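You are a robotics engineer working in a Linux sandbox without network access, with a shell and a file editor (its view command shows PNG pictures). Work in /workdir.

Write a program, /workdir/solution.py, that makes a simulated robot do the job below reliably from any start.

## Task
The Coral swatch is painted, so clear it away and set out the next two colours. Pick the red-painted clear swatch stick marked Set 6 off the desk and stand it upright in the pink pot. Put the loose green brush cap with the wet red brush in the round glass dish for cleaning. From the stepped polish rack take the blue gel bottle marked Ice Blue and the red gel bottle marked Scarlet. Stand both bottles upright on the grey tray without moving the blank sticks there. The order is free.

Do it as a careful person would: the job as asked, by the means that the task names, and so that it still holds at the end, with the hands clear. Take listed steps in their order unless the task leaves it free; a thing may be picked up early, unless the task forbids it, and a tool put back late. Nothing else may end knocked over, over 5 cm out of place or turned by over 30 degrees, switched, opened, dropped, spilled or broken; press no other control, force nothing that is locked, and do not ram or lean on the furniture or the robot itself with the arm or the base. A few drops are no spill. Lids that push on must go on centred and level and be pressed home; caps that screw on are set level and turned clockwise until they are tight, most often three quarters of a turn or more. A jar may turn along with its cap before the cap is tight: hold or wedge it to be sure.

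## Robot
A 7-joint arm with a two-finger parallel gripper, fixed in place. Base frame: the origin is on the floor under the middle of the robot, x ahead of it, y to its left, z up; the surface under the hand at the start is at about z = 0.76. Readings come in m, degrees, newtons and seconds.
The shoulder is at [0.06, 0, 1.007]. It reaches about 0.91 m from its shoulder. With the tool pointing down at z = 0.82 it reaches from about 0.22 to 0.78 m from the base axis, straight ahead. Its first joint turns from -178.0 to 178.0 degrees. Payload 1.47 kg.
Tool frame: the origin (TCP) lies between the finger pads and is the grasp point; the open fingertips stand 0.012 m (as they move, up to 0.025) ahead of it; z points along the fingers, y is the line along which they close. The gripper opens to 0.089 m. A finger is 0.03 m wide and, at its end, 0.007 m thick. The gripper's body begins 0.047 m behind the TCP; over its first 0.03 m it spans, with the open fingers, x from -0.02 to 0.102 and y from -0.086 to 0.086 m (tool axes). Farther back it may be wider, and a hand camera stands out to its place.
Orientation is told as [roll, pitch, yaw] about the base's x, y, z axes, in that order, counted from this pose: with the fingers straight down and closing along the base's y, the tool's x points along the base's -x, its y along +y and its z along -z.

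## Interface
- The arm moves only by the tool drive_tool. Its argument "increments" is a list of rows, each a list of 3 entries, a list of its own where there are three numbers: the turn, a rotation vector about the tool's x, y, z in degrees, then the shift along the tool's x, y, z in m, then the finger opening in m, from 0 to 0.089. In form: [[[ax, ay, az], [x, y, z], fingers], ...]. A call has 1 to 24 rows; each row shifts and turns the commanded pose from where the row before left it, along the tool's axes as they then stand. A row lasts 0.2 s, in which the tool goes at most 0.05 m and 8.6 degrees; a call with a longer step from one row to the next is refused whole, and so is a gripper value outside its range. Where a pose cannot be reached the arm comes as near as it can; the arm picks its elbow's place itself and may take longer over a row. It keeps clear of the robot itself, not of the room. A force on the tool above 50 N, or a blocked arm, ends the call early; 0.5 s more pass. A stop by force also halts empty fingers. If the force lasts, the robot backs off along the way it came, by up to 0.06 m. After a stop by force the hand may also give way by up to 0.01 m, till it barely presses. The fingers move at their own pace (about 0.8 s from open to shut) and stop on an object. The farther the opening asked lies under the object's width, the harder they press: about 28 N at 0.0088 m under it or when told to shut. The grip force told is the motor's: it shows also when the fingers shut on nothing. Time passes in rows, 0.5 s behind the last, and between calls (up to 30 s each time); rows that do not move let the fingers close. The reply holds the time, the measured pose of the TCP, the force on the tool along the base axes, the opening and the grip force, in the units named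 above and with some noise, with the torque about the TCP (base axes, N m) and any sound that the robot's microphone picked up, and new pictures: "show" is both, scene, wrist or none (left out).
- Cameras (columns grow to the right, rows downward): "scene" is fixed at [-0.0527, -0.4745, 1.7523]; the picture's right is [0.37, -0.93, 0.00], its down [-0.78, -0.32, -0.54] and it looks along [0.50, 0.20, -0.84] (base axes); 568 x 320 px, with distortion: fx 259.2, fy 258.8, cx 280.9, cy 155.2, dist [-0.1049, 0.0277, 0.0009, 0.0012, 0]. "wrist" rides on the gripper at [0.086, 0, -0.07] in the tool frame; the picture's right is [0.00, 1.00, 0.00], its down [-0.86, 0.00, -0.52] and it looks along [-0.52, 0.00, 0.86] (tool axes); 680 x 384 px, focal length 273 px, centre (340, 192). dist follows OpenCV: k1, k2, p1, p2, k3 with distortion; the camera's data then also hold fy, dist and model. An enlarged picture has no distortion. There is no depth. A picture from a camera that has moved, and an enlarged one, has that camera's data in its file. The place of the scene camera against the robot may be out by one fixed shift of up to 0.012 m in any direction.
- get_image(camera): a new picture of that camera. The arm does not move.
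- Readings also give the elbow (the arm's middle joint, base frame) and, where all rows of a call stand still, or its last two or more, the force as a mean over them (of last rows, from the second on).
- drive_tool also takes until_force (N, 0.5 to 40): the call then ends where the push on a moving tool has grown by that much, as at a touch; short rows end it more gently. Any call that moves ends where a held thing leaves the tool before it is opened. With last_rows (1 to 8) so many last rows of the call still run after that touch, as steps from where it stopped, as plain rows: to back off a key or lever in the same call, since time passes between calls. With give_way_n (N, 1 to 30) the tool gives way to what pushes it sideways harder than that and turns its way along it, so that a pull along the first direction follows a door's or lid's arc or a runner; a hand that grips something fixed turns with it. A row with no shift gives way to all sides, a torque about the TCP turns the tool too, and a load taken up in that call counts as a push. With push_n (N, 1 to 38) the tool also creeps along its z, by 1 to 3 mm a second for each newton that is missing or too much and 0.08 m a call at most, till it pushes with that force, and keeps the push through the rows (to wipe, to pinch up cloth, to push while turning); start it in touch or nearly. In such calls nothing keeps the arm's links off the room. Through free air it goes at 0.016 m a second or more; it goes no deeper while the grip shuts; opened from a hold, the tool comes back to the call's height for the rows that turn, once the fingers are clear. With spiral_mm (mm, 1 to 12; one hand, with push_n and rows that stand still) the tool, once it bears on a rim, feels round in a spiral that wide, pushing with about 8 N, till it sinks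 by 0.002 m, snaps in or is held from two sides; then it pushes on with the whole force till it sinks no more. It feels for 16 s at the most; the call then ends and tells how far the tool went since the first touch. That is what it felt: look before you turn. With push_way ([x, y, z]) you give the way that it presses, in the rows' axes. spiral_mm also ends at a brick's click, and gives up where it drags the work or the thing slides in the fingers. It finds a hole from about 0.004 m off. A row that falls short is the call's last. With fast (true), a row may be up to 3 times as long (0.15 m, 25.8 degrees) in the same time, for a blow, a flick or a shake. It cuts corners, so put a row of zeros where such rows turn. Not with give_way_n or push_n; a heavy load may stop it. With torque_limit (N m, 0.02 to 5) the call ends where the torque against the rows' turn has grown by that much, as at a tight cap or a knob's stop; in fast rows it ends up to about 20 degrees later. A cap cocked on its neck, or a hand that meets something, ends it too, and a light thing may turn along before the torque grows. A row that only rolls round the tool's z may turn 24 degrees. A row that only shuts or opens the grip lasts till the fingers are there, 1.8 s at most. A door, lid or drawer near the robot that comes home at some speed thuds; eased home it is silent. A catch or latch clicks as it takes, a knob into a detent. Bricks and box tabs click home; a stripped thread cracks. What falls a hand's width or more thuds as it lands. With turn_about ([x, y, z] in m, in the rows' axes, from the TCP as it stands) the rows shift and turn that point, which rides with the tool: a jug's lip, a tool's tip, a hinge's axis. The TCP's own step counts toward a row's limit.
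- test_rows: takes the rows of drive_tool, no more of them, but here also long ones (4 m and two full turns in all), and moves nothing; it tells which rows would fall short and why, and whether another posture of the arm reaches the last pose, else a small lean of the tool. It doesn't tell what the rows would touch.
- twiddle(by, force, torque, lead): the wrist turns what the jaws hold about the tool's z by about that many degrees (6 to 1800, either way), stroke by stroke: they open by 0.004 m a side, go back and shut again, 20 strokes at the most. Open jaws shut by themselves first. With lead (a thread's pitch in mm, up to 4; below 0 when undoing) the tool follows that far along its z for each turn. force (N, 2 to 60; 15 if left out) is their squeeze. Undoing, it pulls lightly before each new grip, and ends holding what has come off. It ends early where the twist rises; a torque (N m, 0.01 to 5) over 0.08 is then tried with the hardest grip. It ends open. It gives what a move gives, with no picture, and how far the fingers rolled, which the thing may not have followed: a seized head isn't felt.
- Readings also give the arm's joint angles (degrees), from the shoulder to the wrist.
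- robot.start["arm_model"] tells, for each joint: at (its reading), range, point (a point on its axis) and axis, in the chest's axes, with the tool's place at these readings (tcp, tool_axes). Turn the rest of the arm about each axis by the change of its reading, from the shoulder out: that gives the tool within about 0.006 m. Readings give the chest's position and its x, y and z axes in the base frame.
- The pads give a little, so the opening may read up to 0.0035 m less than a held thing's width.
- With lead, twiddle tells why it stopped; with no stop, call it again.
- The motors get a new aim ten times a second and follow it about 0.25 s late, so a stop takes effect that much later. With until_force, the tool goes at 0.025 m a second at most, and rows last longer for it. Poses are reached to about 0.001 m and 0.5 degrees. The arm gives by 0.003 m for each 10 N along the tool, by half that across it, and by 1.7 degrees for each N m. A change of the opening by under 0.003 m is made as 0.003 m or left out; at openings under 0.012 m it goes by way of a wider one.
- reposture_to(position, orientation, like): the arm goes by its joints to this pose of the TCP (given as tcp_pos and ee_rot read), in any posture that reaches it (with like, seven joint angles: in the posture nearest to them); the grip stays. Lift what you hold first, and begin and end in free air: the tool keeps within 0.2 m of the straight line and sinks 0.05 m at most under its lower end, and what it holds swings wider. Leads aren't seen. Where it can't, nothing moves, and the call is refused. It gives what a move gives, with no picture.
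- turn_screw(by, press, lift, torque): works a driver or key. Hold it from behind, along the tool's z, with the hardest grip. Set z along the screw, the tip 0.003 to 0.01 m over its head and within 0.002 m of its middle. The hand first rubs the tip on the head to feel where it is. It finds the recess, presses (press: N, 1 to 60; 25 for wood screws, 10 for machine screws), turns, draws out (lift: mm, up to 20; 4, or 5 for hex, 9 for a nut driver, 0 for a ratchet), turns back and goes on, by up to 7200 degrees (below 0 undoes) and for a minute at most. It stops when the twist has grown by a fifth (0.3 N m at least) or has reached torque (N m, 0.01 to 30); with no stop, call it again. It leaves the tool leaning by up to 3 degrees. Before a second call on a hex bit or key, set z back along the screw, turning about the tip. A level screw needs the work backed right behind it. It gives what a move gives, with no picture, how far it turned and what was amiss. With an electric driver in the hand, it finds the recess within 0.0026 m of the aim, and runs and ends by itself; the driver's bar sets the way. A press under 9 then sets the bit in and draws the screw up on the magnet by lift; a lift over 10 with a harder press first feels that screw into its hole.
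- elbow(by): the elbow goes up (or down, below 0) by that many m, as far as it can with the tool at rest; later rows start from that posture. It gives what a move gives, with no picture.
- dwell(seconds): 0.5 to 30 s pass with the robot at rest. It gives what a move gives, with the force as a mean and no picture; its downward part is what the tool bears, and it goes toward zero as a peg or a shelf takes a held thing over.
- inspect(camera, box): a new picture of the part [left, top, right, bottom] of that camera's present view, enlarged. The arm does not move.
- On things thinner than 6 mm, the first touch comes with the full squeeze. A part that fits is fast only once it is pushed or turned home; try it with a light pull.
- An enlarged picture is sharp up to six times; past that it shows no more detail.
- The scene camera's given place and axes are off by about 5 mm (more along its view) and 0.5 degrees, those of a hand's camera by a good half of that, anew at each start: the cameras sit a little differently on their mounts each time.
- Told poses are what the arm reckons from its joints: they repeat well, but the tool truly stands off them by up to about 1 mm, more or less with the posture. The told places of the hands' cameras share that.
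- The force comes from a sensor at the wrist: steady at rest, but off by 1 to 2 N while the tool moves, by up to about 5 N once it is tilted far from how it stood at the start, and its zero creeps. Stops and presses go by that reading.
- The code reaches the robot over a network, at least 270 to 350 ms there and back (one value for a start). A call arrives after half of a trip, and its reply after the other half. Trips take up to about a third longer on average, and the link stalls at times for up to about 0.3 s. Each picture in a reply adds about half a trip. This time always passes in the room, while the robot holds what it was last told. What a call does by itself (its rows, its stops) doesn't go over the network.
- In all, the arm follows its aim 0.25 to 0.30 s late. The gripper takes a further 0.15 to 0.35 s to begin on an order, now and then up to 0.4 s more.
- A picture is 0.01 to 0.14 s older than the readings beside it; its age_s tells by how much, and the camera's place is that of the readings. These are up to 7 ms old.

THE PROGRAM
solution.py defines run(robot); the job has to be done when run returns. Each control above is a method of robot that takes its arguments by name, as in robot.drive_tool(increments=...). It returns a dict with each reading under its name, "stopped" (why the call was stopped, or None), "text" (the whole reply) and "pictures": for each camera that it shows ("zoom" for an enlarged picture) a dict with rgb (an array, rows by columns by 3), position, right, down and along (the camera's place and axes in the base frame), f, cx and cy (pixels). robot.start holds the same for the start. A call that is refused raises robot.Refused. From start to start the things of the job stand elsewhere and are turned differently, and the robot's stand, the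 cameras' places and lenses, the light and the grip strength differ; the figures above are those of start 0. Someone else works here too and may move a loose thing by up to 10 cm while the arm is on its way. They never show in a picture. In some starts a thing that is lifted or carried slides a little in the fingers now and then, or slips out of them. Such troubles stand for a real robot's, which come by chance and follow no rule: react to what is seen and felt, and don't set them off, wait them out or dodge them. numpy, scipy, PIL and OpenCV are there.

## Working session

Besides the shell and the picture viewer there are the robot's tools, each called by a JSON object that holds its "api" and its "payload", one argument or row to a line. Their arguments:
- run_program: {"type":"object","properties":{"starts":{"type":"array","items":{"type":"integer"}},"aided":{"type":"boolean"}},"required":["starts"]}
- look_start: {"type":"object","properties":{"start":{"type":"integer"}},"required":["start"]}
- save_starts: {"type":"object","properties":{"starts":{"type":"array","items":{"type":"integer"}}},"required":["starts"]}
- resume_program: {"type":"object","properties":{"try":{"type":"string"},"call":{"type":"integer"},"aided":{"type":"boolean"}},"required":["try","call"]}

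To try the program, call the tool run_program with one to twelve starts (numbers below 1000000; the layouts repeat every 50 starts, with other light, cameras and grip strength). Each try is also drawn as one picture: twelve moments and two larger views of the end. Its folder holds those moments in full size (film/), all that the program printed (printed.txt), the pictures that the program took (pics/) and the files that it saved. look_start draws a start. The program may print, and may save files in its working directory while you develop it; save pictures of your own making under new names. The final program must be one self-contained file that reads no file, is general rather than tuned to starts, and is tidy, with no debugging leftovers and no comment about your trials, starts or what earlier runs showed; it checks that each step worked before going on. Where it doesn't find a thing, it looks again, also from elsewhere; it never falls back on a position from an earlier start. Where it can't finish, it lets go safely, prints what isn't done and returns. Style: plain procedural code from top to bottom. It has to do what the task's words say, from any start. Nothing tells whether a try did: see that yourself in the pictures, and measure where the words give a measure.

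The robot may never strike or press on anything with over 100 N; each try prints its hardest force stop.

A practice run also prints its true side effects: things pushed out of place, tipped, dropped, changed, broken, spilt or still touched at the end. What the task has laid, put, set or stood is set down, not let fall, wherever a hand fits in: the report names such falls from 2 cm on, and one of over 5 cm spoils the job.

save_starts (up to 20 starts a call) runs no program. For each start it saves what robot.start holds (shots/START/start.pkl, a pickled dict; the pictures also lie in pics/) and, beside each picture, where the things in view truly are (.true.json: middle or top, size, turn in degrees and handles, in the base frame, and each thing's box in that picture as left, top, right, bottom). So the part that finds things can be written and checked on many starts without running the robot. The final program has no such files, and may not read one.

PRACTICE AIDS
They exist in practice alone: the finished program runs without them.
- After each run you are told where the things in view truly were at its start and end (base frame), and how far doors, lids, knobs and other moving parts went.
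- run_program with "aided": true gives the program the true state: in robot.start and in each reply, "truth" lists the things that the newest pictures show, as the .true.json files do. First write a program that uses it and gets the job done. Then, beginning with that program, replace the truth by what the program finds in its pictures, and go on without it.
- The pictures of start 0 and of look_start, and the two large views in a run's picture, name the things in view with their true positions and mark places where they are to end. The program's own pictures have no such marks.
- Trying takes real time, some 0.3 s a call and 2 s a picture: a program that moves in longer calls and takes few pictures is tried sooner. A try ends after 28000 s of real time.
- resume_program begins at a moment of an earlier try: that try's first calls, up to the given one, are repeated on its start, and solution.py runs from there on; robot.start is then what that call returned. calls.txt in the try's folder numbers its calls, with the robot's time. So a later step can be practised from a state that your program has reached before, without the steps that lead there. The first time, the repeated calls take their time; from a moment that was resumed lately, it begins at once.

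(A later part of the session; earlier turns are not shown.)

```bash
cd /workdir && ls && wc -l src/*.py dev/*.py && cat src/head.py src/arm.py
```

```text
dev
pics
runs
shots
solution.py
src
start0
   218 src/arm.py
    85 src/head.py
   411 src/job.py
   259 src/vision.py
   127 dev/a1.py
   136 dev/a2.py
    25 dev/ahead.py
    26 dev/base.py
    21 dev/c1.py
     6 dev/c2.py
    35 dev/c3.py
    17 dev/c4.py
    30 dev/c5.py
    15 dev/c6.py
    12 dev/c7.py
    11 dev/c8.py
     9 dev/devlog.py
    20 dev/e1.py
    35 dev/e2.py
    25 dev/e3.py
    39 dev/e4.py
    46 dev/e5.py
    60 dev/e6.py
    28 dev/e7.py
    12 dev/ev1.py
    13 dev/ev2.py
    17 dev/ev3.py
     9 dev/ev4.py
    15 dev/ev5.py
    20 dev/harness.py
     8 dev/k1.py
    49 dev/kin.py
    91 dev/lib0.py
    55 dev/lib1.py
    10 dev/mont.py
   123 dev/motion.py
     8 dev/r1.py
    12 dev/sheet.py
    56 dev/spy.py
    13 dev/t1.py
    20 dev/tab.py
    47 dev/vis0.py
  2274 total
"""Clear away the painted swatch and its brush cap, and set out two gel bottles on the tray."""
import itertools

import cv2
import numpy as np
from scipy import ndimage
from scipy.spatial.transform import Rotation

# Lengths are in metres and angles in degrees; heights of things are counted from the desk.
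UP = np.array([0.0, 0.0, 1.0])
DESK = 0.76

# The hand, in the tool frame.
DOWN = np.diag([-1.0, 1.0, -1.0])
OPEN = 0.089
TIP = 0.0255
CORNER = np.array([-0.0155, 0.0, TIP])
CAMERA = np.array([0.086, 0.0, -0.07])
SIGHT = np.array([-0.517, 0.0, 0.856])
MAST = np.array([-0.10, 0.165, 0.0])
TRAVEL = 0.22
GENTLY = dict(step=0.008, spin=2.0)

# The things of the job.
POT_RADIUS, POT_HEIGHT = 0.0325, 0.075
DISH_RADIUS, DISH_HEIGHT = 0.031, 0.031
FLOOR = 0.004
TRAY_SIZE = np.array([0.150, 0.125])
CAP_RADIUS = 0.008
BOTTLES = ("blue", "red")
BOTTLE_HEIGHT, DISC_RADIUS = 0.064, 0.0065
MARK_TO_FOOT = 0.0303
MARK = ("    .++                   .+  ",
        "   +##+.       +.        .#+  ",
        "  .#+.    ..   ++.      .##.  ",
        "  .#+    +##..+##+      +#+   ",
        "   .#+  .#+++.+#.      .###+. ",
        "    .#+ ##+++ ++       +#.+#+ ",
        " .. .#+.#+..  ++       #+ +#. ",
        " +++##. ++++..##+.     ####+  ",
        "  .++.  .++.  .+.      .++.   ",
        "                              ")

arm = {}
now = {}
lens = {"shift": np.zeros(3), "gain": np.ones(3, np.float32)}
seen = {}


class Setback(Exception):
    """A step did not work out and has to be begun again."""


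# ---------------------------------------------------------------- geometry

def turn(vector):
    return cv2.Rodrigues(np.asarray(vector, float))[0]


def turn_vector(matrix):
    return Rotation.from_matrix(matrix).as_rotvec()


def way(heading):
    angle = np.radians(heading)
    return np.stack([np.cos(angle), np.sin(angle), np.zeros_like(angle)], axis=-1)


def wrapped(angle):
    return (angle + 180) % 360 - 180


def at_height(point, height):
    return np.array([point[0], point[1], DESK + height])


def apart(a, b):
    return np.linalg.norm((a - b)[..., :2], axis=-1)


def attitude(heading, lean):
    """Tool axes with the camera on the heading's side and the fingers leaning toward it."""
    return turn(UP * np.radians(heading)) @ turn([0, -np.radians(lean), 0]) @ np.diag([1.0, -1.0, -1.0])


# ---------------------------------------------------------------- the arm's reach

def outward(point):
    x, y, _ = point - arm["points"][0]
    return float(np.degrees(np.arctan2(y, x)))


def distance_out(point):
    return float(apart(point, arm["points"][0]))


def around_base(bearing, distance, height):
    return at_height(arm["points"][0] + way(bearing) * distance, height)


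def forward(joints):
    """The tool's pose, and a point and the axis of each joint."""
    rotation, shift, points, axes = np.eye(3), np.zeros(3), [], []
    for point, axis, angle in zip(arm["points"], arm["axes"], np.radians(joints - arm["at"])):
        points.append(rotation @ point + shift)
        axes.append(rotation @ axis)
        rotation = rotation @ turn(axis * angle)
        shift = points[-1] - rotation @ point
    return rotation @ arm["tcp"] + shift, rotation @ arm["tool"], np.array(points), np.array(axes)


def inverse(position, rotation, joints):
    """The joints that reach a pose, searched from the given ones; None if there are none."""
    joints = np.array(joints, float)
    for _ in range(40):
        tcp, tool, points, axes = forward(joints)
        miss = np.r_[position - tcp, 0.3 * turn_vector(rotation @ tool.T)]
        if np.linalg.norm(miss) < 5e-4:
            return joints
        jacobian = np.vstack([np.cross(axes, tcp - points).T, 0.3 * axes.T])
        step = jacobian.T @ np.linalg.solve(jacobian @ jacobian.T + 1e-4 * np.eye(6), miss)
        joints += np.degrees(step * min(1, 0.4 / np.abs(step).max()))
        joints = np.clip(joints, arm["limits"][:, 0] + 2, arm["limits"][:, 1] - 2)
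    return None


def distance_to_link(points, start, end):
    share = np.clip((points - start) @ (end - start) / np.sum((end - start) ** 2), 0, 1)
    return np.linalg.norm(points - start - share[:, None] * (end - start), axis=1).min()


def strain(joints):
    """How awkward a posture is; infinite near a joint's limit, the robot itself or the desk."""
    tcp, tool, points, _ = forward(joints)
    hand = np.vstack([points[5], tcp + [[0, 0, -0.26], [0, 0, -0.18], [0, 0, -0.1], [0.06, 0, -0.07], [0, 0, 0]] @ tool.T])
    gap = min(distance_to_link(hand, points[0] - UP * 0.27, points[0]), distance_to_link(hand, points[0], points[2]))
    margin = np.minimum(joints - arm["limits"][:, 0], arm["limits"][:, 1] - joints).min()
    if gap < 0.15 or margin < 6 or points[3][2] < DESK + 0.2 or apart(points[2], MAST) < 0.11:
        return np.inf
    straight_wrist = max(0, 25 - abs(joints[5])) * abs(np.sin(np.radians(joints[4])))
    return (0.3 * abs(joints[2]) + 0.1 * abs(joints[4]) + straight_wrist + 3 * max(0, 25 - margin)
            + 1000 * max(0, 0.22 - gap) + 600 * max(0, DESK + 0.2 - points[5][2]))


def easiest_posture(position, rotation):
    """The least strain with which a pose is reached from above, and the joints at the travel height over it."""
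    best = (np.inf, None)
    for swivel, (fifth, last) in itertools.product((0, -20, 20, -45, 45, -70, 70),
                                                   ((0, 0), (0, 140), (0, -140), (60, -120), (-60, 120))):
        low = inverse(position, rotation, [outward(position) + swivel, 15, -swivel, 120, fifth, 50, last])
        high = None if low is None else inverse(lifted(position), rotation, low)
        if high is not None and high[5] > 5 and abs(high[4]) < 110:
            best = min(best, (max(strain(low), strain(high)), high), key=lambda option: option[0])
        if best[0] < 5:
            break
    return best


def lifted(position):
    return at_height(position, max(position[2] - DESK, TRAVEL))


def hand_points(position, rotation, opening):
    """Points on the outside of the fingers, the gripper's body and the wrist."""
    points = []
    for z in np.linspace(TIP, -0.065, 8):
        half = opening / 2 + np.interp(z, (-0.06, -0.045, -0.022, -0.012), (0.05, 0.026, 0.014, 0.009))
        points += [(x, y, z) for x in (-0.016, 0, 0.016) for y in np.linspace(-half, half, 7)]
    points += itertools.product((0.04, 0.07, 0.102), np.linspace(-0.05, 0.05, 5), (-0.047, -0.077))
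    points += [way(angle) * 0.047 + UP * z for angle in range(0, 360, 30) for z in np.arange(-0.27, -0.07, 0.02)]
    return position + np.array(points) @ rotation.T


def clearance(points, clutter):
    """How far some points stay from the pot, the dish and the clutter, given as rows of x, y and top."""
    gaps = [0.05]
    for name, radius, height in (("pot", POT_RADIUS, POT_HEIGHT + 0.03), ("dish", DISH_RADIUS, DISH_HEIGHT + 0.012)):
        if name in seen:
            gaps.append(np.maximum(apart(points, seen[name]["place"]) - radius, points[:, 2] - DESK - height).min())
    close = clutter[apart(clutter, points.mean(axis=0)) < 0.25]
    if len(close):
        gaps.append(np.maximum(apart(points[:, None], close), points[:, None, 2] - close[:, 2]).min())
    return min(gaps)


# ---------------------------------------------------------------- moving

def note(reply):
    """Keep a reply's readings."""
    now.update(tcp=np.array(reply["tcp_pos"]), joints=np.array(reply["joint angles"]), width=reply["width"],
               tool=Rotation.from_euler("xyz", reply["ee_rot"], degrees=True).as_matrix() @ DOWN,
               squeeze=reply["finger_force"], stopped=reply["stopped"])


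def stay_here():
    """Count further moves from where the tool really is."""
    now.update(position=now["tcp"], rotation=now["tool"])


def begin(robot):
    model, chest = robot.start["arm_model"], np.array(robot.start["chest position"])
    arm.update(at=np.array(model["at"]), limits=np.array(model["range"]), points=model["point"] + chest,
               axes=model["axis"] / np.linalg.norm(model["axis"], axis=1)[:, None],
               tcp=model["tcp"] + chest, tool=np.array(model["tool_axes"]).T)
    now.update(robot=robot, opening=OPEN, origin=None)
    note(robot.start)
    stay_here()


def follow(poses, step=0.04, spin=7.0, touch=None):
    """Move through poses in rows of at most step and spin. With touch, a force, tell whether something was met."""
    rows, ends = [], []
    position, rotation = now["position"], now["rotation"]
    for goal, goal_rotation in poses:
        vector = turn_vector(rotation.T @ goal_rotation)
        count = int(np.ceil(max(0.5, np.linalg.norm(goal - position) / step, np.degrees(np.linalg.norm(vector)) / spin)))
        shift = (goal - position) / count
        for _ in range(count):
            rows.append([np.degrees(vector / count).tolist(), (rotation.T @ shift).tolist(), now["opening"]])
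            position, rotation = position + shift, rotation @ turn(vector / count)
            ends.append((position, rotation))
    options = {"until_force": touch} if touch else {}
    for first in range(0, len(rows), 24):
        note(now["robot"].drive_tool(increments=rows[first:first + 24], **options))
        now["position"], now["rotation"] = ends[min(first + 24, len(rows)) - 1]
        short = (np.linalg.norm(now["tcp"] - now["position"]) > 0.006
                 or np.linalg.norm(turn_vector(now["tool"].T @ now["rotation"])) > 0.05)
        if now["stopped"] or short:
            stay_here()
            if touch and now["stopped"] and "left the tool" not in now["stopped"]:
                return True
            raise Setback(now["stopped"] or "the arm fell short")
    return False


def glide(position, rotation=None, **options):
    return follow([(position, now["rotation"] if rotation is None else rotation)], **options)


def grip(opening):
    now["opening"] = opening
    for rows in (1, 2):
        note(now["robot"].drive_tool(increments=[[[0, 0, 0], [0, 0, 0], opening]] * rows))


def rise():
    if now["position"][2] < DESK + TRAVEL - 0.005:
        glide(lifted(now["position"]))


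def reposture(position, rotation, joints):
    angles = Rotation.from_matrix(rotation @ DOWN).as_euler("xyz", degrees=True)
    try:
        note(now["robot"].reposture_to(position=position.tolist(), orientation=angles.tolist(), like=joints.tolist()))
    except now["robot"].Refused:
        return False
    if now["stopped"]:
        stay_here()
        raise Setback(now["stopped"])
    note(now["robot"].drive_tool(increments=[[[0, 0, 0], [0, 0, 0], now["opening"]]]))
    stay_here()
    return True


def swing_over(position, rotation, opening):
    """Take the empty hand to the travel height over a pose, if need be by way of a plain posture."""
    joints = easiest_posture(position, rotation)[1]
    if joints is None:
        raise Setback("a place is out of reach")
    rise()
    if not reposture(lifted(position), rotation, joints):
        bearing = (outward(position) + outward(now["position"])) / 2
        plain = around_base(bearing, 0.42, 0.3), attitude(bearing, 0)
        if not (reposture(*plain, easiest_posture(*plain)[1]) and reposture(lifted(position), rotation, joints)):
            raise Setback("the arm found no way")
    if opening != now["opening"]:
        grip(opening)


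def heading_and_lean(rotation):
    heading = np.degrees(np.arctan2(rotation[0, 1], -rotation[1, 1]))
    return heading, np.degrees(np.arctan2(rotation[:, 2] @ way(heading), -rotation[2, 2]))


def carry(position, rotation, height, span, upright, **pace):
    """Take what is held round the base to a point above a pose, at a height and within a span of distances.

    With upright, the fingers point down while the hand turns, which keeps the elbow in place."""
    (heading, lean), (last_heading, last_lean) = heading_and_lean(now["rotation"]), heading_and_lean(rotation)
    start = now["position"]
    first = np.array([outward(start), np.clip(distance_out(start), *span), heading - outward(start), lean])
    last = np.array([outward(position), np.clip(distance_out(position), *span), last_heading - outward(position), last_lean])
    if upright:
        first[3] = last[3] = 0
    follow([(at_height(start, max(height, start[2] - DESK)), now["rotation"]),
            (around_base(*first[:2], height), attitude(heading, first[3]))], **pace)
    first[2] = wrapped(first[2] + now["joints"][6]) - now["joints"][6]
    last[2] = wrapped(last[2])
    stops = [(around_base(bearing, distance, height), attitude(bearing + twist, lean))
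             for bearing, distance, twist, lean in np.linspace(first, last, 5)[1:]]
    follow(stops + [(at_height(position, height), rotation)], **pace)
```

```bash
cd /workdir && cat src/vision.py
```

```text
# ---------------------------------------------------------------- pictures

def prepare(raw):
    """A picture with its corrected camera place and the colour channels that the things show in."""
    picture = {key: np.array(raw[key], float) for key in ("right", "down", "along", "f", "cx", "cy")}
    picture["position"] = raw["position"] + lens["shift"] @ [picture[key] for key in ("right", "down", "along")]
    red, green, blue = cv2.split(raw["rgb"].astype(np.float32) * lens["gain"])
    level = (red + green + blue) / 3 + 20
    tint = cv2.GaussianBlur(np.minimum(red + blue - 2 * green, 2 * (blue - green)) / level, (0, 0), 1.5)
    picture["light"] = np.log(level)
    picture["ink"] = np.clip(np.minimum(red - green, 4 * (blue - green)) / level, 0, 0.6)
    picture["pink"] = np.clip(np.minimum(red + blue - 2 * green, 2 * (red - blue)) / level, 0, 0.15)
    picture["violet"] = np.clip(np.minimum(tint, 0.22 - tint), 0.01, 0.05)
    picture["green"] = np.clip((green - np.maximum(red, blue)) / level, 0, 0.1)
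    picture["red"] = np.clip((red - np.maximum(green, blue) - 2 * np.abs(green - blue)) / level - 0.3, 0, 1)
    picture["blue"] = np.clip(np.minimum(green - red, 2 * (blue - green)) / level - 0.08, 0, 0.3) * 4
    picture["warmth"] = red - blue
    picture["peak"] = np.maximum(np.maximum(red, green), blue)
    return picture


def project(picture, points):
    offset = points - picture["position"]
    scale = picture["f"] / np.maximum(offset @ picture["along"], 1e-3)
    return np.stack([picture["cx"] + scale * (offset @ picture["right"]),
                     picture["cy"] + scale * (offset @ picture["down"])], axis=-1)


def sight_line(picture, column, row, heights):
    """The points at the given heights that a pixel may show."""
    ray = (picture["along"] * picture["f"] + picture["right"] * (column - picture["cx"])
           + picture["down"] * (row - picture["cy"]))
    return picture["position"] + np.multiply.outer((DESK + heights - picture["position"][2]) / ray[2], ray)


def sample(picture, channel, points):
    """A channel's values at an array of points; NaN outside the picture."""
    pixels = (project(picture, points) - 0.5).astype(np.float32)
    return cv2.remap(picture[channel], pixels, None, cv2.INTER_LINEAR, borderValue=np.nan)


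def plane(centre, reach, step, height):
    ticks = np.arange(-round(reach / step), round(reach / step) + 1) * step
    x, y = np.meshgrid(centre[0] + ticks, centre[1] + ticks)
    return np.stack([x, y, np.full_like(x, DESK + height)], axis=-1)


def top_view(picture, channel, grid):
    """A channel as seen from straight above; "ridge" is what is lighter than its close surroundings."""
    step = grid[0, 1, 0] - grid[0, 0, 0]
    corners = itertools.product((-step / 4, step / 4), (-step / 4, step / 4), (0,))
    view = np.mean([sample(picture, "light" if channel == "ridge" else channel, grid + c) for c in corners], axis=0)
    if channel == "ridge":
        view = np.clip(view - cv2.GaussianBlur(view, (0, 0), 0.002 / step), -0.15, 0.15)
    return np.nan_to_num(view)


def climb(score, guess, steps, rounds=4):
    """The best parameters near a guess, searched on ever finer grids."""
    moves = np.array(list(itertools.product((0, -1, 1, -2, 2), repeat=len(steps)))) * steps
    for _ in range(rounds):
        scores = score(guess + moves)
        guess, moves = guess + moves[np.argmax(scores)], moves * 0.4
    return float(scores.max()), guess


def likeness(values, shape, faint):
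    """Correlation of rows of values with a shape; contrast under `faint` counts less."""
    shape = (shape - shape.mean()) / shape.std()
    return values @ shape / len(shape) / np.sqrt(values.var(axis=-1) + faint ** 2)


def calibrate(raws):
    """Take the colour cast from the grey desk, and the camera's place on its mount from the open fingers."""
    colours = np.concatenate([raw["rgb"].reshape(-1, 3) for raw in raws]).astype(np.float32)
    greys = colours[(np.ptp(colours, axis=1) < 0.25 * colours.max(axis=1)) & (colours.max(axis=1) < 230)]
    lens["gain"] = greys.mean() / greys.mean(axis=0)

    picture = prepare(raws[0])
    picture["light"] = np.max([prepare(raw)["light"] for raw in raws], axis=0)
    right = np.array([0.0, 1.0, 0.0])
    axes = np.array([right, np.cross(SIGHT, right), SIGHT])
    picture.update(position=CAMERA, right=axes[0], down=axes[1], along=axes[2])
    edges = (((15.5, 7.4, 9), (15.5, 7.4, -5), (0, 1, 0)), ((15.5, 3, 10.2), (15.5, 6.5, 10.2), (0, 0, 1)),
             ((12, 0, 10.4), (-12, 0, 10.4), (0, -0.7, 0.7)), ((-14, 0, 6), (-14, 0, -12), (0, -1, 0)))
    outline = np.concatenate([np.linspace(a, b, 10) for a, b, _ in edges]) / 1000 + right * now["width"] / 2
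    normals = np.repeat([normal for _, _, normal in edges], 10, axis=0) / 1000
    outline, normals = np.r_[outline, outline * [1, -1, 1]], np.r_[normals, normals * [1, -1, 1]]

    def score(shifts):
        points = outline - shifts[:, None]
        steps = [sample(picture, "light", points + normals * d) - sample(picture, "light", points - normals * d)
                 for d in (0.4, 1.2)]
        return np.nan_to_num(np.clip(steps, -1, 1)).mean(axis=(0, 2))

    shifts = np.array(list(itertools.product(np.linspace(-0.012, 0.012, 25), repeat=3)))
    fit, shift = climb(score, shifts[np.argmax(score(shifts))], [0.0005] * 3)
    if fit > 0.4:
        lens["shift"] = axes @ shift


# ---------------------------------------------------------------- finding the things

def mark_shape(x, y):
    cells = np.array([[" .+#".index(cell) for cell in line] for line in MARK], float)
    return ndimage.map_coordinates(cells, [4.5 - y * 1000, 14.5 + x * 1000], order=1, mode="grid-constant")


def soft(distance):
    """1 inside an outline and 0 outside it, from the distance to it."""
    return np.clip(0.5 - distance / 0.001, 0, 1)


def box(x, y, length, width):
    return soft(np.maximum(np.abs(x) - length / 2, np.abs(y) - width / 2))


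def rim_look(radius, height, proof, *more):
    shapes = [("ridge", 0.02, lambda x, y: soft(np.abs(np.hypot(x, y) - radius + 0.0016) - 0.0016)), *more]
    return dict(height=height, size=radius + 0.005, turns=0, proof=proof, shapes=shapes,
                window=lambda x, y: np.abs(np.hypot(x, y) - radius + 0.0016) < 0.005)


def disc_look(colour):
    return dict(height=0.085, size=0.01, turns=0, proof=0.5, window=lambda x, y: np.abs(np.hypot(x, y) - 0.0065) < 0.003,
                shapes=[(colour, 0.15, lambda x, y: soft(np.hypot(x, y) - DISC_RADIUS))])


# How each thing looks from above, with x along its heading: the height, size and window of that view, the headings
# that differ, the score that is proof, and its shape in each channel with the contrast that counts as faint.
LOOKS = {
    "stick": dict(height=0.001, size=0.025, turns=360, proof=0.8, window=lambda x, y: box(x, y, 0.044, 0.022),
                  shapes=[("ink", 0.03, mark_shape)]),
    "pot": rim_look(POT_RADIUS, POT_HEIGHT, 0.33, ("pink", 0.02, lambda x, y: soft(np.hypot(x, y) - POT_RADIUS))),
    "dish": rim_look(DISH_RADIUS, DISH_HEIGHT, 0.42),
    "cap": dict(height=CAP_RADIUS, size=0.05, turns=360, proof=0.6, window=lambda x, y: box(x - 0.012, y, 0.074, 0.03),
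                shapes=[("green", 0.01, lambda x, y: box(x, y, 0.035, 0.016)),
                        ("red", 0.03, lambda x, y: box(x - 0.0305, y, 0.026, 0.005))]),
    "tray": dict(height=FLOOR, size=0.11, turns=180, proof=0.62, window=lambda x, y: box(x, y, *(TRAY_SIZE + 0.03)),
                 shapes=[("violet", 0.005, lambda x, y: box(x, y, *TRAY_SIZE))]),
    "blue": disc_look("blue"),
    "red": disc_look("red"),
}


def peaks(response, count):
    """The indices of a map's highest local maxima."""
    rows, columns = np.nonzero(response == cv2.dilate(response, np.ones((9, 9))))
    best = np.argsort(-response[rows, columns])[:count]
    return list(zip(rows[best], columns[best]))


def find_flat(picture, name, near, reach):
    """The best match for a thing's look within reach of a point: its score, place and heading."""
    look = LOOKS[name]
    step = max(look["size"] / 60, 0.0008, 1.1 * (picture["position"][2] - DESK) / picture["f"])
    grid = plane(near, reach + look["size"] + 0.01, step, near[2] - DESK)
    views = [top_view(picture, channel, grid) for channel, _, _ in look["shapes"]]
    allowed = apart(grid, near) <= reach
    local = plane((0, 0), look["size"], step, 0)
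    around = (len(local),) * 2
    spreads = [np.sqrt(cv2.blur(view ** 2, around) - cv2.blur(view, around) ** 2 + faint ** 2)
               for view, (_, faint, _) in zip(views, look["shapes"])]

    guesses = []
    for side, heading in itertools.product((1, -1) if name == "stick" else (1,), range(0, look["turns"] or 1, 10)):
        x, y = local @ way(heading), side * local @ way(heading + 90)
        window = look["window"](x, y) > 0.5
        kernels = [(shape(x, y) - shape(x, y)[window].mean()) * window for _, _, shape in look["shapes"]]
        response = np.min([cv2.filter2D(view, -1, kernel / np.linalg.norm(kernel)) / spread
                           for view, kernel, spread in zip(views, kernels, spreads)], axis=0)
        response = np.where(allowed, response, np.float32(-np.inf))
        best = [np.unravel_index(response.argmax(), response.shape)] if look["turns"] else peaks(response, 5)
        guesses += [(response[index], side, [*grid[index][:2], heading]) for index in best]

    x, y = local[look["window"](local[..., 0], local[..., 1]) > 0.5][:, :2].T

    def score(poses, side):
        cos, sin, _ = way(poses[:, 2:]).transpose(2, 0, 1)
        columns = ((poses[:, :1] + cos * x - sin * y * side - grid[0, 0, 0]) / step).astype(np.float32)
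        rows = ((poses[:, 1:2] + sin * x + cos * y * side - grid[0, 0, 1]) / step).astype(np.float32)
        return np.min([likeness(cv2.remap(view, columns, rows, cv2.INTER_LINEAR), shape(x, y), faint)
                       for view, (_, faint, shape) in zip(views, look["shapes"])], axis=0)

    steps = [step / 2, step / 2, 2.5 if look["turns"] else 0]
    fits = [climb(lambda poses: score(poses, side), np.array(pose), steps, 3)
            for _, side, pose in sorted(guesses, reverse=True)[:5]]
    fit, pose = max(fits, key=lambda found: found[0])
    return dict(score=fit, place=np.array([*pose[:2], near[2]]), heading=pose[2])


def fit_disc(picture, colour, guess):
    """The middle of the colour disc on a bottle's cap in space; its size in the picture gives its distance."""
    radii = np.repeat(np.linspace(-0.0009, 0.0009, 7), 48) + DISC_RADIUS
    circles = way(np.tile(np.arange(0, 360, 7.5), 7)) * radii[:, None]
    edge = np.tanh((radii - DISC_RADIUS) / 0.0003) * (1 if colour == "blue" else -1)
    axes = np.array([picture["right"], picture["down"], guess - picture["position"]])

    def score(moves):
        values = np.nan_to_num(sample(picture, "warmth", (guess + moves @ axes)[:, None] + circles))
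        return likeness(values, edge, 5)

    fit, move = climb(score, np.zeros(3), [0.0003, 0.0003, 0.06], 6)
    return fit, guess + move @ axes


def free_spots(picture, tray):
    """Points on the tray's floor, each with its distance from the rim and from all that lies there."""
    step = 0.0005
    grid = plane(tray["place"], LOOKS["tray"]["size"], step, FLOOR)
    light = np.clip(top_view(picture, "light", grid) * 45, 0, 255).astype(np.uint8)
    detail = cv2.GaussianBlur(light.astype(np.float32), (0, 0), 1) - cv2.medianBlur(light, 13)
    _, labels, stats, _ = cv2.connectedComponentsWithStats((np.abs(detail) > 3).astype(np.uint8))
    lines = (labels > 0) & (stats[:, 2:4].max(axis=1) * step > 0.005)[labels]
    offset = grid - tray["place"]
    floor = box(offset @ way(tray["heading"]), offset @ way(tray["heading"] + 90), *(TRAY_SIZE - 0.006)) > 0.5
    return grid[floor], ndimage.distance_transform_edt(floor & ~lines)[floor] * step


def find_stick_in_pot(picture, pot):
    """The best match for the marking of a stick that stands on the pot's floor and leans on its rim."""
    x, y = (axis.ravel() for axis in np.meshgrid(np.arange(-0.017, 0.0171, 0.0008), np.arange(-0.0044, 0.0045, 0.0008)))

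    def frames(poses):
        heading, lean, aside = poses[:, :1], np.radians(poses[:, 1:2]), poses[:, 2:]
        ahead, across = way(heading[:, 0]), way(heading[:, 0] + 90)
        up = ahead * np.sin(lean) + UP * np.cos(lean)
        on_rim = pot + across * aside + ahead * np.sqrt(0.0285 ** 2 - (np.minimum(np.abs(aside), 0.02) + 0.005) ** 2)
        return on_rim - up * (POT_HEIGHT - FLOOR) / np.cos(lean), up, across

    def score(poses, side):
        foot, up, across = (vector[:, None] for vector in frames(poses))
        points = foot + up * (MARK_TO_FOOT - x[:, None]) + across * side * y[:, None]
        return likeness(np.nan_to_num(sample(picture, "ink", points)), mark_shape(x, y), 0.03)

    poses = np.array(list(itertools.product(range(0, 360, 4), range(2, 40, 2), np.linspace(-0.016, 0.016, 9))), float)
    fit, pose = max((climb(lambda moved: score(moved, side), guess, [1.5, 0.7, 0.001])
                     for side in (1, -1) for guess in poses[np.argsort(-score(poses, side))[:4]]), key=lambda f: f[0])
    foot, up, _ = frames(pose[None])
    return dict(score=fit, heading=pose[0], lean=pose[1], foot=foot[0], up=up[0])


def find_clutter(pictures):
    """Rows of x, y and top for what stands or lies on the dark desk: all that looks light from every side."""
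    grid = plane(around_base(0, 0.45, 0), 0.75, 0.004, 0)
    solid, tops = np.ones(grid.shape[:2], bool), np.zeros(grid.shape[:2])
    for height, top in ((0.004, 0.015), (0.024, 0.045), (0.055, 0.11)):
        views = []
        for picture in pictures:
            column, row = project(picture, grid + UP * height).transpose(2, 0, 1)
            view = sample(picture, "peak", grid + UP * height) / np.median(picture["peak"])
            views.append(np.where((row > 235) & (np.abs(column - picture["cx"]) > 80), np.nan, view))
        solid &= (np.fmin.reduce(views) > 1.5) & (np.isfinite(views).sum(axis=0) >= 2)
        tops[solid] = top
    labels, _ = ndimage.label(tops > 0)
    beyond_desk = np.isin(labels, labels[grid[..., 0] < 0.15])
    return (grid + UP * tops[..., None])[(tops > 0) & ~beyond_desk]
```

```bash
cd /workdir && cat src/job.py
```

```text
# ---------------------------------------------------------------- looking

def take_picture():
    now["picture"] = prepare(now["robot"].get_image(camera="wrist")["pictures"]["wrist"])
    return now["picture"]


def enlarge(point, radius):
    """An enlarged picture of what lies within a radius of a point in the newest picture."""
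    picture = now["picture"]
    size = np.array(picture["light"].shape[::-1])
    part = size * np.clip(2 * radius * picture["f"] / np.linalg.norm(point - picture["position"]) / size[1], 1 / 6, 0.9)
    corner = np.clip(project(picture, point) - part / 2, 0, size - part)
    reply = now["robot"].inspect(camera="wrist", box=np.r_[corner, corner + part].astype(int).tolist())
    return prepare(reply["pictures"]["zoom"])


def survey(offset):
    """Picture the whole desk from above."""
    stands = [(bearing, 0.31, 15) for bearing in (-65, -30, 5, 40)] + [(20, 0.6, 45), (-15, 0.6, 45)]
    stands += [(bearing, 0.47, 31) for bearing in (-50, -15, 22)]
    raws = []
    for bearing, distance, lean in stands:
        swing_over(around_base(bearing + offset, distance, 0.3), attitude(bearing + offset, lean), OPEN)
        raws.append(now["robot"].get_image(camera="wrist")["pictures"]["wrist"])
    calibrate(raws)
    now["overview"] = [prepare(raw) for raw in raws]
    now["clutter"] = find_clutter(now["overview"])


def look_at(point, lean, twist=0, distance=0.27):
    """Aim the hand's camera at a point, as near to the given lean of the fingers as the arm allows."""
    for extra in (0, 12, -12, 24, -24):
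        rotation = attitude(outward(point) + twist, lean + extra)
        position = point - rotation @ (CAMERA + SIGHT * distance)
        if easiest_posture(position, rotation)[0] < 90:
            break
    swing_over(position, rotation, OPEN)
    glide(position, rotation)


def recognise(name, near, reach):
    """Find a thing near a point from where the hand is, and keep its place if an enlarged picture bears it out."""
    look = LOOKS[name]
    found = find_flat(take_picture(), name, near, reach)
    if found["score"] < 0.5 * look["proof"]:
        return None
    picture = enlarge(found["place"], look["size"] + 0.012)
    found = find_flat(picture, name, found["place"], 0.008)
    if name in BOTTLES:
        fit, found["place"] = fit_disc(picture, name, found["place"])
        if fit < 0.8 or not -0.015 < found["place"][2] - DESK - BOTTLE_HEIGHT < 0.08:
            return None
    if found["score"] < look["proof"]:
        return None
    seen[name] = found
    return found


def look_for(name, near):
    """Look down at a point for a thing; a second view from aside moves the glare."""
    lean = np.interp(distance_out(near), (0.18, 0.44, 0.6), (-5, 31, 55 if name in BOTTLES else 31))
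    for twist, less in ((0, 0), (25, 15)):
        look_at(near, lean - less, twist)
        if recognise(name, near, 0.15):
            return True
    return False


def locate(name):
    """Find a thing where it was last seen, else at its likeliest places in the survey, else in a new survey."""
    if name in seen and look_for(name, seen.pop(name)["place"]):
        return seen[name]
    for fresh in (False, True):
        if fresh:
            now["surveys"] += 1
            survey((8, -8, 0)[now["surveys"] % 3])
        guesses = [find_flat(picture, name, sight_line(picture, picture["cx"], 150, LOOKS[name]["height"]), 0.34)
                   for picture in now["overview"]]
        tried = []
        for guess in sorted(guesses, key=lambda found: -found["score"]):
            place = guess["place"]
            if len(tried) < 2 and place[0] > 0.15 and distance_out(place) < 0.95 and all(apart(place, t) > 0.1 for t in tried):
                tried.append(place)
                if look_for(name, place):
                    return seen[name]
    raise Setback("it is nowhere to be seen")


def confirm(name, play):
    """Look at a thing once more just before the hand gets there."""
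    before = seen[name]
    found = recognise(name, before["place"], 0.12)
    if not found:
        raise Setback(f"the {name} is no longer in sight")
    if apart(found["place"], before["place"]) > play or abs(wrapped(found["heading"] - before["heading"])) > 12:
        raise Setback(f"the {name} has been moved")
    return found


def clutter_but(place, radius):
    """The clutter without the thing that is to be picked, and without the pot and the dish, which are known better."""
    keep = apart(now["clutter"], place) > radius
    return now["clutter"][keep]


# ---------------------------------------------------------------- holding

def holding():
    return now["width"] > max(now["opening"] + 0.001, 0.0093) and now["squeeze"] > 2


def check_hold(name):
    if not holding():
        raise Setback(f"the {name} is not in the fingers")


def set_down(depth, force):
    """Lower the hand until it is stopped twice at the same height."""
    bottom = now["position"] - UP * depth
    while glide(bottom, step=0.002, touch=force):
        height = now["position"][2]
        if glide(now["position"] - UP * 0.004, step=0.001, touch=force) and now["position"][2] > height - 0.002:
            return True
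        if now["position"][2] <= bottom[2]:
            break
    return False


def release(opening, back):
    grip(opening)
    now["origin"] = None
    glide(now["position"] + back, step=0.01)
    rise()


def recover(name):
    """After a setback, put back what is still held and get the hand clear."""
    try:
        if now["origin"] is not None and holding():
            position, rotation = now["origin"]
            if apart(position, now["position"]) > 0.02:
                carry(position, rotation, TRAVEL, (0.33, 0.6), name not in BOTTLES, step=0.01, spin=2.5)
            glide(position + UP * 0.03, rotation, step=0.01, spin=2.5)
    except Setback:
        pass
    try:
        if holding():
            set_down(now["position"][2] - DESK, 1.5)
        elif now["origin"] is not None and name in seen:
            seen[name]["place"][:2] = now["position"][:2]
        release(max(now["opening"], now["width"] + 0.012), UP * 0.03)
    except Setback:
        pass


# ---------------------------------------------------------------- the swatch stick

def pinch_pose(stick, reach, lean, twist=0):
    """The pose that sets the fingertips' lower corners on the desk, a reach from the stick's foot."""
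    rotation = attitude(stick["heading"] + twist, lean)
    corner = at_height(stick["place"] + way(stick["heading"]) * (MARK_TO_FOOT - reach), 0)
    return corner - rotation @ CORNER, rotation


def is_free(position, rotation, opening, clutter, gap=0.008):
    return (clearance(hand_points(position, rotation, opening), clutter) > gap
            and easiest_posture(position, rotation)[0] < 110)


def pinch_lean(stick, gap=0.008):
    """A lean of the fingers that holds the stick well enough to carry it; None if there is no room for one."""
    clutter = clutter_but(stick["place"], 0.03)
    return next((lean for lean in (52, 45) if is_free(*pinch_pose(stick, 0.066, lean), 0.024, clutter, gap)), None)


def pinch(reach, lean, twist=0):
    """Take the thin stick by its edges, with the fingertips pressed lightly onto the desk."""
    position, rotation = pinch_pose(seen["stick"], reach, lean, twist)
    swing_over(position, rotation, 0.024)
    glide(position + UP * 0.03, rotation)
    position, rotation = pinch_pose(confirm("stick", 0.008), reach, lean, twist)
    if glide(position + UP * 0.006, rotation, step=0.004, touch=4) or not glide(position - UP * 0.008, step=0.002, touch=2):
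        raise Setback("the fingers did not meet the desk where it should be")
    touched = now["position"]
    glide(touched - UP * 0.003)
    grip(0.008)
    if now["squeeze"] < 9 and now["width"] > 0.009:
        grip(0.005)
    now["origin"] = touched, rotation
    check_hold("stick")
    return touched


def slide_stick(stick):
    """Draw the stick just over the desk to where it can be pinched, by the shortest way that is free."""
    middle = stick["place"] - way(stick["heading"]) * (0.05 - MARK_TO_FOOT)
    clutter = clutter_but(stick["place"], 0.03)
    moves = itertools.product((0, 0.04, 0.08, 0.12), (0, 0.05, -0.05, 0.1, -0.1), range(-180, 181, 20), (0.045, 0.03, 0.065))
    for x, y, angle, reach in sorted(moves, key=lambda m: np.hypot(m[0], m[1]) + abs(m[2]) / 900 + 3 * abs(m[3] - 0.045)):
        path = [dict(place=middle + np.array([x, y, 0]) * share + way(stick["heading"] + angle * share) * (0.05 - MARK_TO_FOOT),
                     heading=stick["heading"] + angle * share) for share in np.linspace(0, 1, 7)]
        swept = np.concatenate([s["place"] + np.outer(np.linspace(-0.07, 0.03, 11), way(s["heading"])) for s in path])
        if clearance(swept[11:], clutter) < min(0.012, clearance(swept[:11], clutter)) or not pinch_lean(path[-1], 0.02):
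            continue
        for lean, twist in ((25, 0), (25, 180), (15, 0), (15, 180)):
            poses = [pinch_pose(s, reach, lean, twist) for s in path]
            if all(clearance(hand_points(*pose, 0.024), clutter) > 0.004 for pose in poses) and can_follow(poses):
                offset = pinch(reach, lean, twist) - poses[0][0]
                follow([(position + offset + UP * 0.004, rotation) for position, rotation in poses], step=0.006, spin=3)
                glide(now["position"] - UP * 0.003)
                seen["stick"] = path[-1]
                release(0.024, UP * 0.02)
                return
    raise Setback("there is no room to take it")


def can_follow(poses):
    joints = easiest_posture(*poses[0])[1]
    for pose in poses:
        joints = None if joints is None else inverse(*pose, joints)
        if joints is None or strain(joints) > 110:
            return False
    return True


def stand_in_pot(foot, slant):
    """Stand the held stick on the pot's floor close to the wall, so that it comes to rest nearly upright.

    foot is its foot in the tool frame, slant its angle to the fingers."""
    for _ in range(3):
        pot = seen["pot"]["place"]
        away = way(outward(pot))
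        rotation = attitude(outward(pot), 5 - slant)
        position = at_height(pot, FLOOR) - away * 0.0165 - rotation @ foot
        above = position + away * 0.005 + UP * (POT_HEIGHT + 0.025)
        carry(above, rotation, above[2] - DESK, (0.33, 0.6), now["carried"] == 0, **GENTLY)
        now["carried"] += 1
        check_hold("stick")
        if apart(confirm("pot", 0.13)["place"], pot) < 0.008:
            break
    else:
        raise Setback("the pot does not stay in place")
    follow([(position + away * 0.005 + UP * 0.004, rotation), (position + UP * 0.004, rotation)], step=0.006)
    check_hold("stick")
    glide(position - UP * 0.005, step=0.001, touch=0.8)
    release(0.015, -rotation[:, 2] * 0.06)


def stick_in_pot():
    """How the stick stands in the pot; None if it is not seen there."""
    pot = seen["pot"]["place"]
    for twist, lean in ((0, 0), (90, 5), (-90, 5)):
        look_at(pot, lean, twist, 0.22)
        pot = (recognise("pot", pot, 0.12) or locate("pot"))["place"]
        found = find_stick_in_pot(enlarge(pot, 0.045), pot)
        if found["score"] > 0.55:
            return found
    return None


def put_stick_in_pot():
    locate("pot")
    stick = locate("stick")
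    if not pinch_lean(stick):
        slide_stick(stick)
        stick = locate("stick")
    lean = pinch_lean(stick)
    if not lean:
        raise Setback("there is no room to take it")
    touched = pinch(0.066, lean)
    glide(touched + UP * 0.012, step=0.003)
    check_hold("stick")
    now["carried"] = 0
    stand_in_pot(CORNER + now["rotation"].T @ way(seen["stick"]["heading"]) * 0.066, 90 - lean)


def stick_is_done():
    found = stick_in_pot()
    return bool(found) and found["lean"] < 28


# ---------------------------------------------------------------- the brush cap

def put_cap_in_dish():
    locate("dish")
    cap = locate("cap")

    def grasp(cap, lean):
        rotation = attitude(cap["heading"] + 180, lean)
        lowest = min((rotation @ (CORNER * [side, 1, 1]))[2] for side in (1, -1))
        return at_height(cap["place"] - rotation[:, 2] * 0.02, 0.003 - lowest), rotation

    clutter = clutter_but(cap["place"], 0.022)
    lean = next((lean for lean in (0, -15, 15) if is_free(*grasp(cap, lean), 0.03, clutter, 0.003)), 0)
    position, rotation = grasp(cap, lean)
    swing_over(position, rotation, 0.03)
    glide(position + UP * 0.045, rotation)
    confirm("cap", 0.008)
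    if glide(position, step=0.004, touch=3):
        raise Setback("the fingers met something")
    grip(0.005)
    now["origin"] = position, rotation
    check_hold("cap")
    brush = rotation.T @ (cap["place"] + way(cap["heading"]) * 0.0435 - position)

    dish = seen["dish"]["place"]
    rotation = attitude(outward(dish), 38 + lean)
    lookout = dish - rotation @ (CAMERA + SIGHT * 0.22) - way(outward(dish)) * 0.03
    carry(lookout, rotation, 0.14, (0.3, 0.62), False, step=0.03, spin=6)
    check_hold("cap")
    dish = confirm("dish", 0.13)["place"]
    position = at_height(dish, FLOOR + 0.005) - way(outward(dish)) * 0.017 - rotation @ brush
    follow([(position + UP * 0.07, rotation), (position + UP * 0.035, rotation)], step=0.02)
    check_hold("cap")
    glide(position - UP * 0.009, step=0.002, touch=1)
    seen["cap"]["place"] = at_height(dish, CAP_RADIUS)
    release(0.022, -rotation[:, 2] * 0.05)


def cap_is_done():
    dish = locate("dish")["place"]
    grid = plane(dish, 0.045, 0.001, 0.02)
    for channel, level, least, farthest in (("green", 0.05, 120, 0.03), ("red", 0.3, 15, 0.026)):
        points = grid[(top_view(now["picture"], channel, grid) > level) & (apart(grid, dish) < 0.042)]
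        if len(points) < least or apart(np.median(points, axis=0), dish) > farthest:
            return False
    return True


# ---------------------------------------------------------------- the bottles

def choose_spot(first):
    """A free spot on the tray: a far one for the first bottle, so that it is not in the way of the second."""
    tray = locate("tray")
    points, room = free_spots(enlarge(tray["place"], 0.11), tray)
    if room.max() < 0.014:
        raise Setback("there is no room on the tray")
    far = (points - tray["place"]) @ way(outward(tray["place"]))
    return points[np.argmax(room + (0.03 if first else -0.03) * far)]


def bottle_grasp(top, heading):
    rotation = attitude(heading, 55)
    return top - UP * 0.01 - rotation[:, 2] * 0.012, rotation


def put_bottle_on_tray(name):
    spot = choose_spot(name == BOTTLES[0])
    top = locate(name)["place"]
    heading = outward(top)
    position, rotation = bottle_grasp(top, heading)
    hover = position - rotation[:, 2] * 0.035 + UP * 0.025
    swing_over(hover - way(heading) * 0.04, rotation, 0.032)
    glide(hover, rotation)
    position, rotation = bottle_grasp(confirm(name, 0.015)["place"], heading)
    follow([(position - rotation[:, 2] * 0.03 + UP * 0.015, rotation), (position, rotation)], step=0.01)
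    top = confirm(name, 0.006)["place"]
    grip(0.0)
    now["origin"] = position, rotation
    check_hold(name)
    glide(position + UP * 0.05, step=0.01)
    check_hold(name)

    position, rotation = bottle_grasp(spot + UP * BOTTLE_HEIGHT, outward(spot))
    carry(position, rotation, max(0.145, now["position"][2] - DESK), (0.56, 0.56), False, step=0.035, spin=6)
    glide(position + UP * 0.035, step=0.02)
    check_hold(name)
    if not set_down(0.045, 1.5):
        raise Setback("the bottle did not meet the tray")
    seen[name]["place"] = spot + UP * BOTTLE_HEIGHT
    release(0.028, UP * 0.03 - rotation[:, 2] * 0.03)


def bottle_is_done(name):
    tray = locate("tray")
    found = recognise(name, tray["place"] + UP * BOTTLE_HEIGHT, 0.1)
    if not found:
        return False
    offset = found["place"] - tray["place"]
    return bool(abs(offset[2] - BOTTLE_HEIGHT) < 0.015
                and box(offset @ way(tray["heading"]), offset @ way(tray["heading"] + 90), *(TRAY_SIZE - 0.02)))


# ---------------------------------------------------------------- the job

def attempt(name, action, is_done):
    """Work at one step until it is seen to be done."""
    for _ in range(6):
        try:
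            action()
            if is_done():
                return True
        except Setback as setback:
            print(f"Setback with the {name}: {setback}.")
            recover(name)
    return False


def run(robot):
    begin(robot)
    now["surveys"] = 0
    survey(0)
    locate("dish")
    steps = [("stick", "the swatch stick is not standing in the pink pot", put_stick_in_pot, stick_is_done),
             ("cap", "the brush cap is not in the glass dish", put_cap_in_dish, cap_is_done),
             ("blue", "the Ice Blue bottle is not on the tray", lambda: put_bottle_on_tray("blue"), lambda: bottle_is_done("blue")),
             ("red", "the Scarlet bottle is not on the tray", lambda: put_bottle_on_tray("red"), lambda: bottle_is_done("red"))]
    undone = [lack for name, lack, action, is_done in steps if not attempt(name, action, is_done)]
    rise()
    print("Not done: " + "; ".join(undone) + "." if undone else "The job is done.")
```

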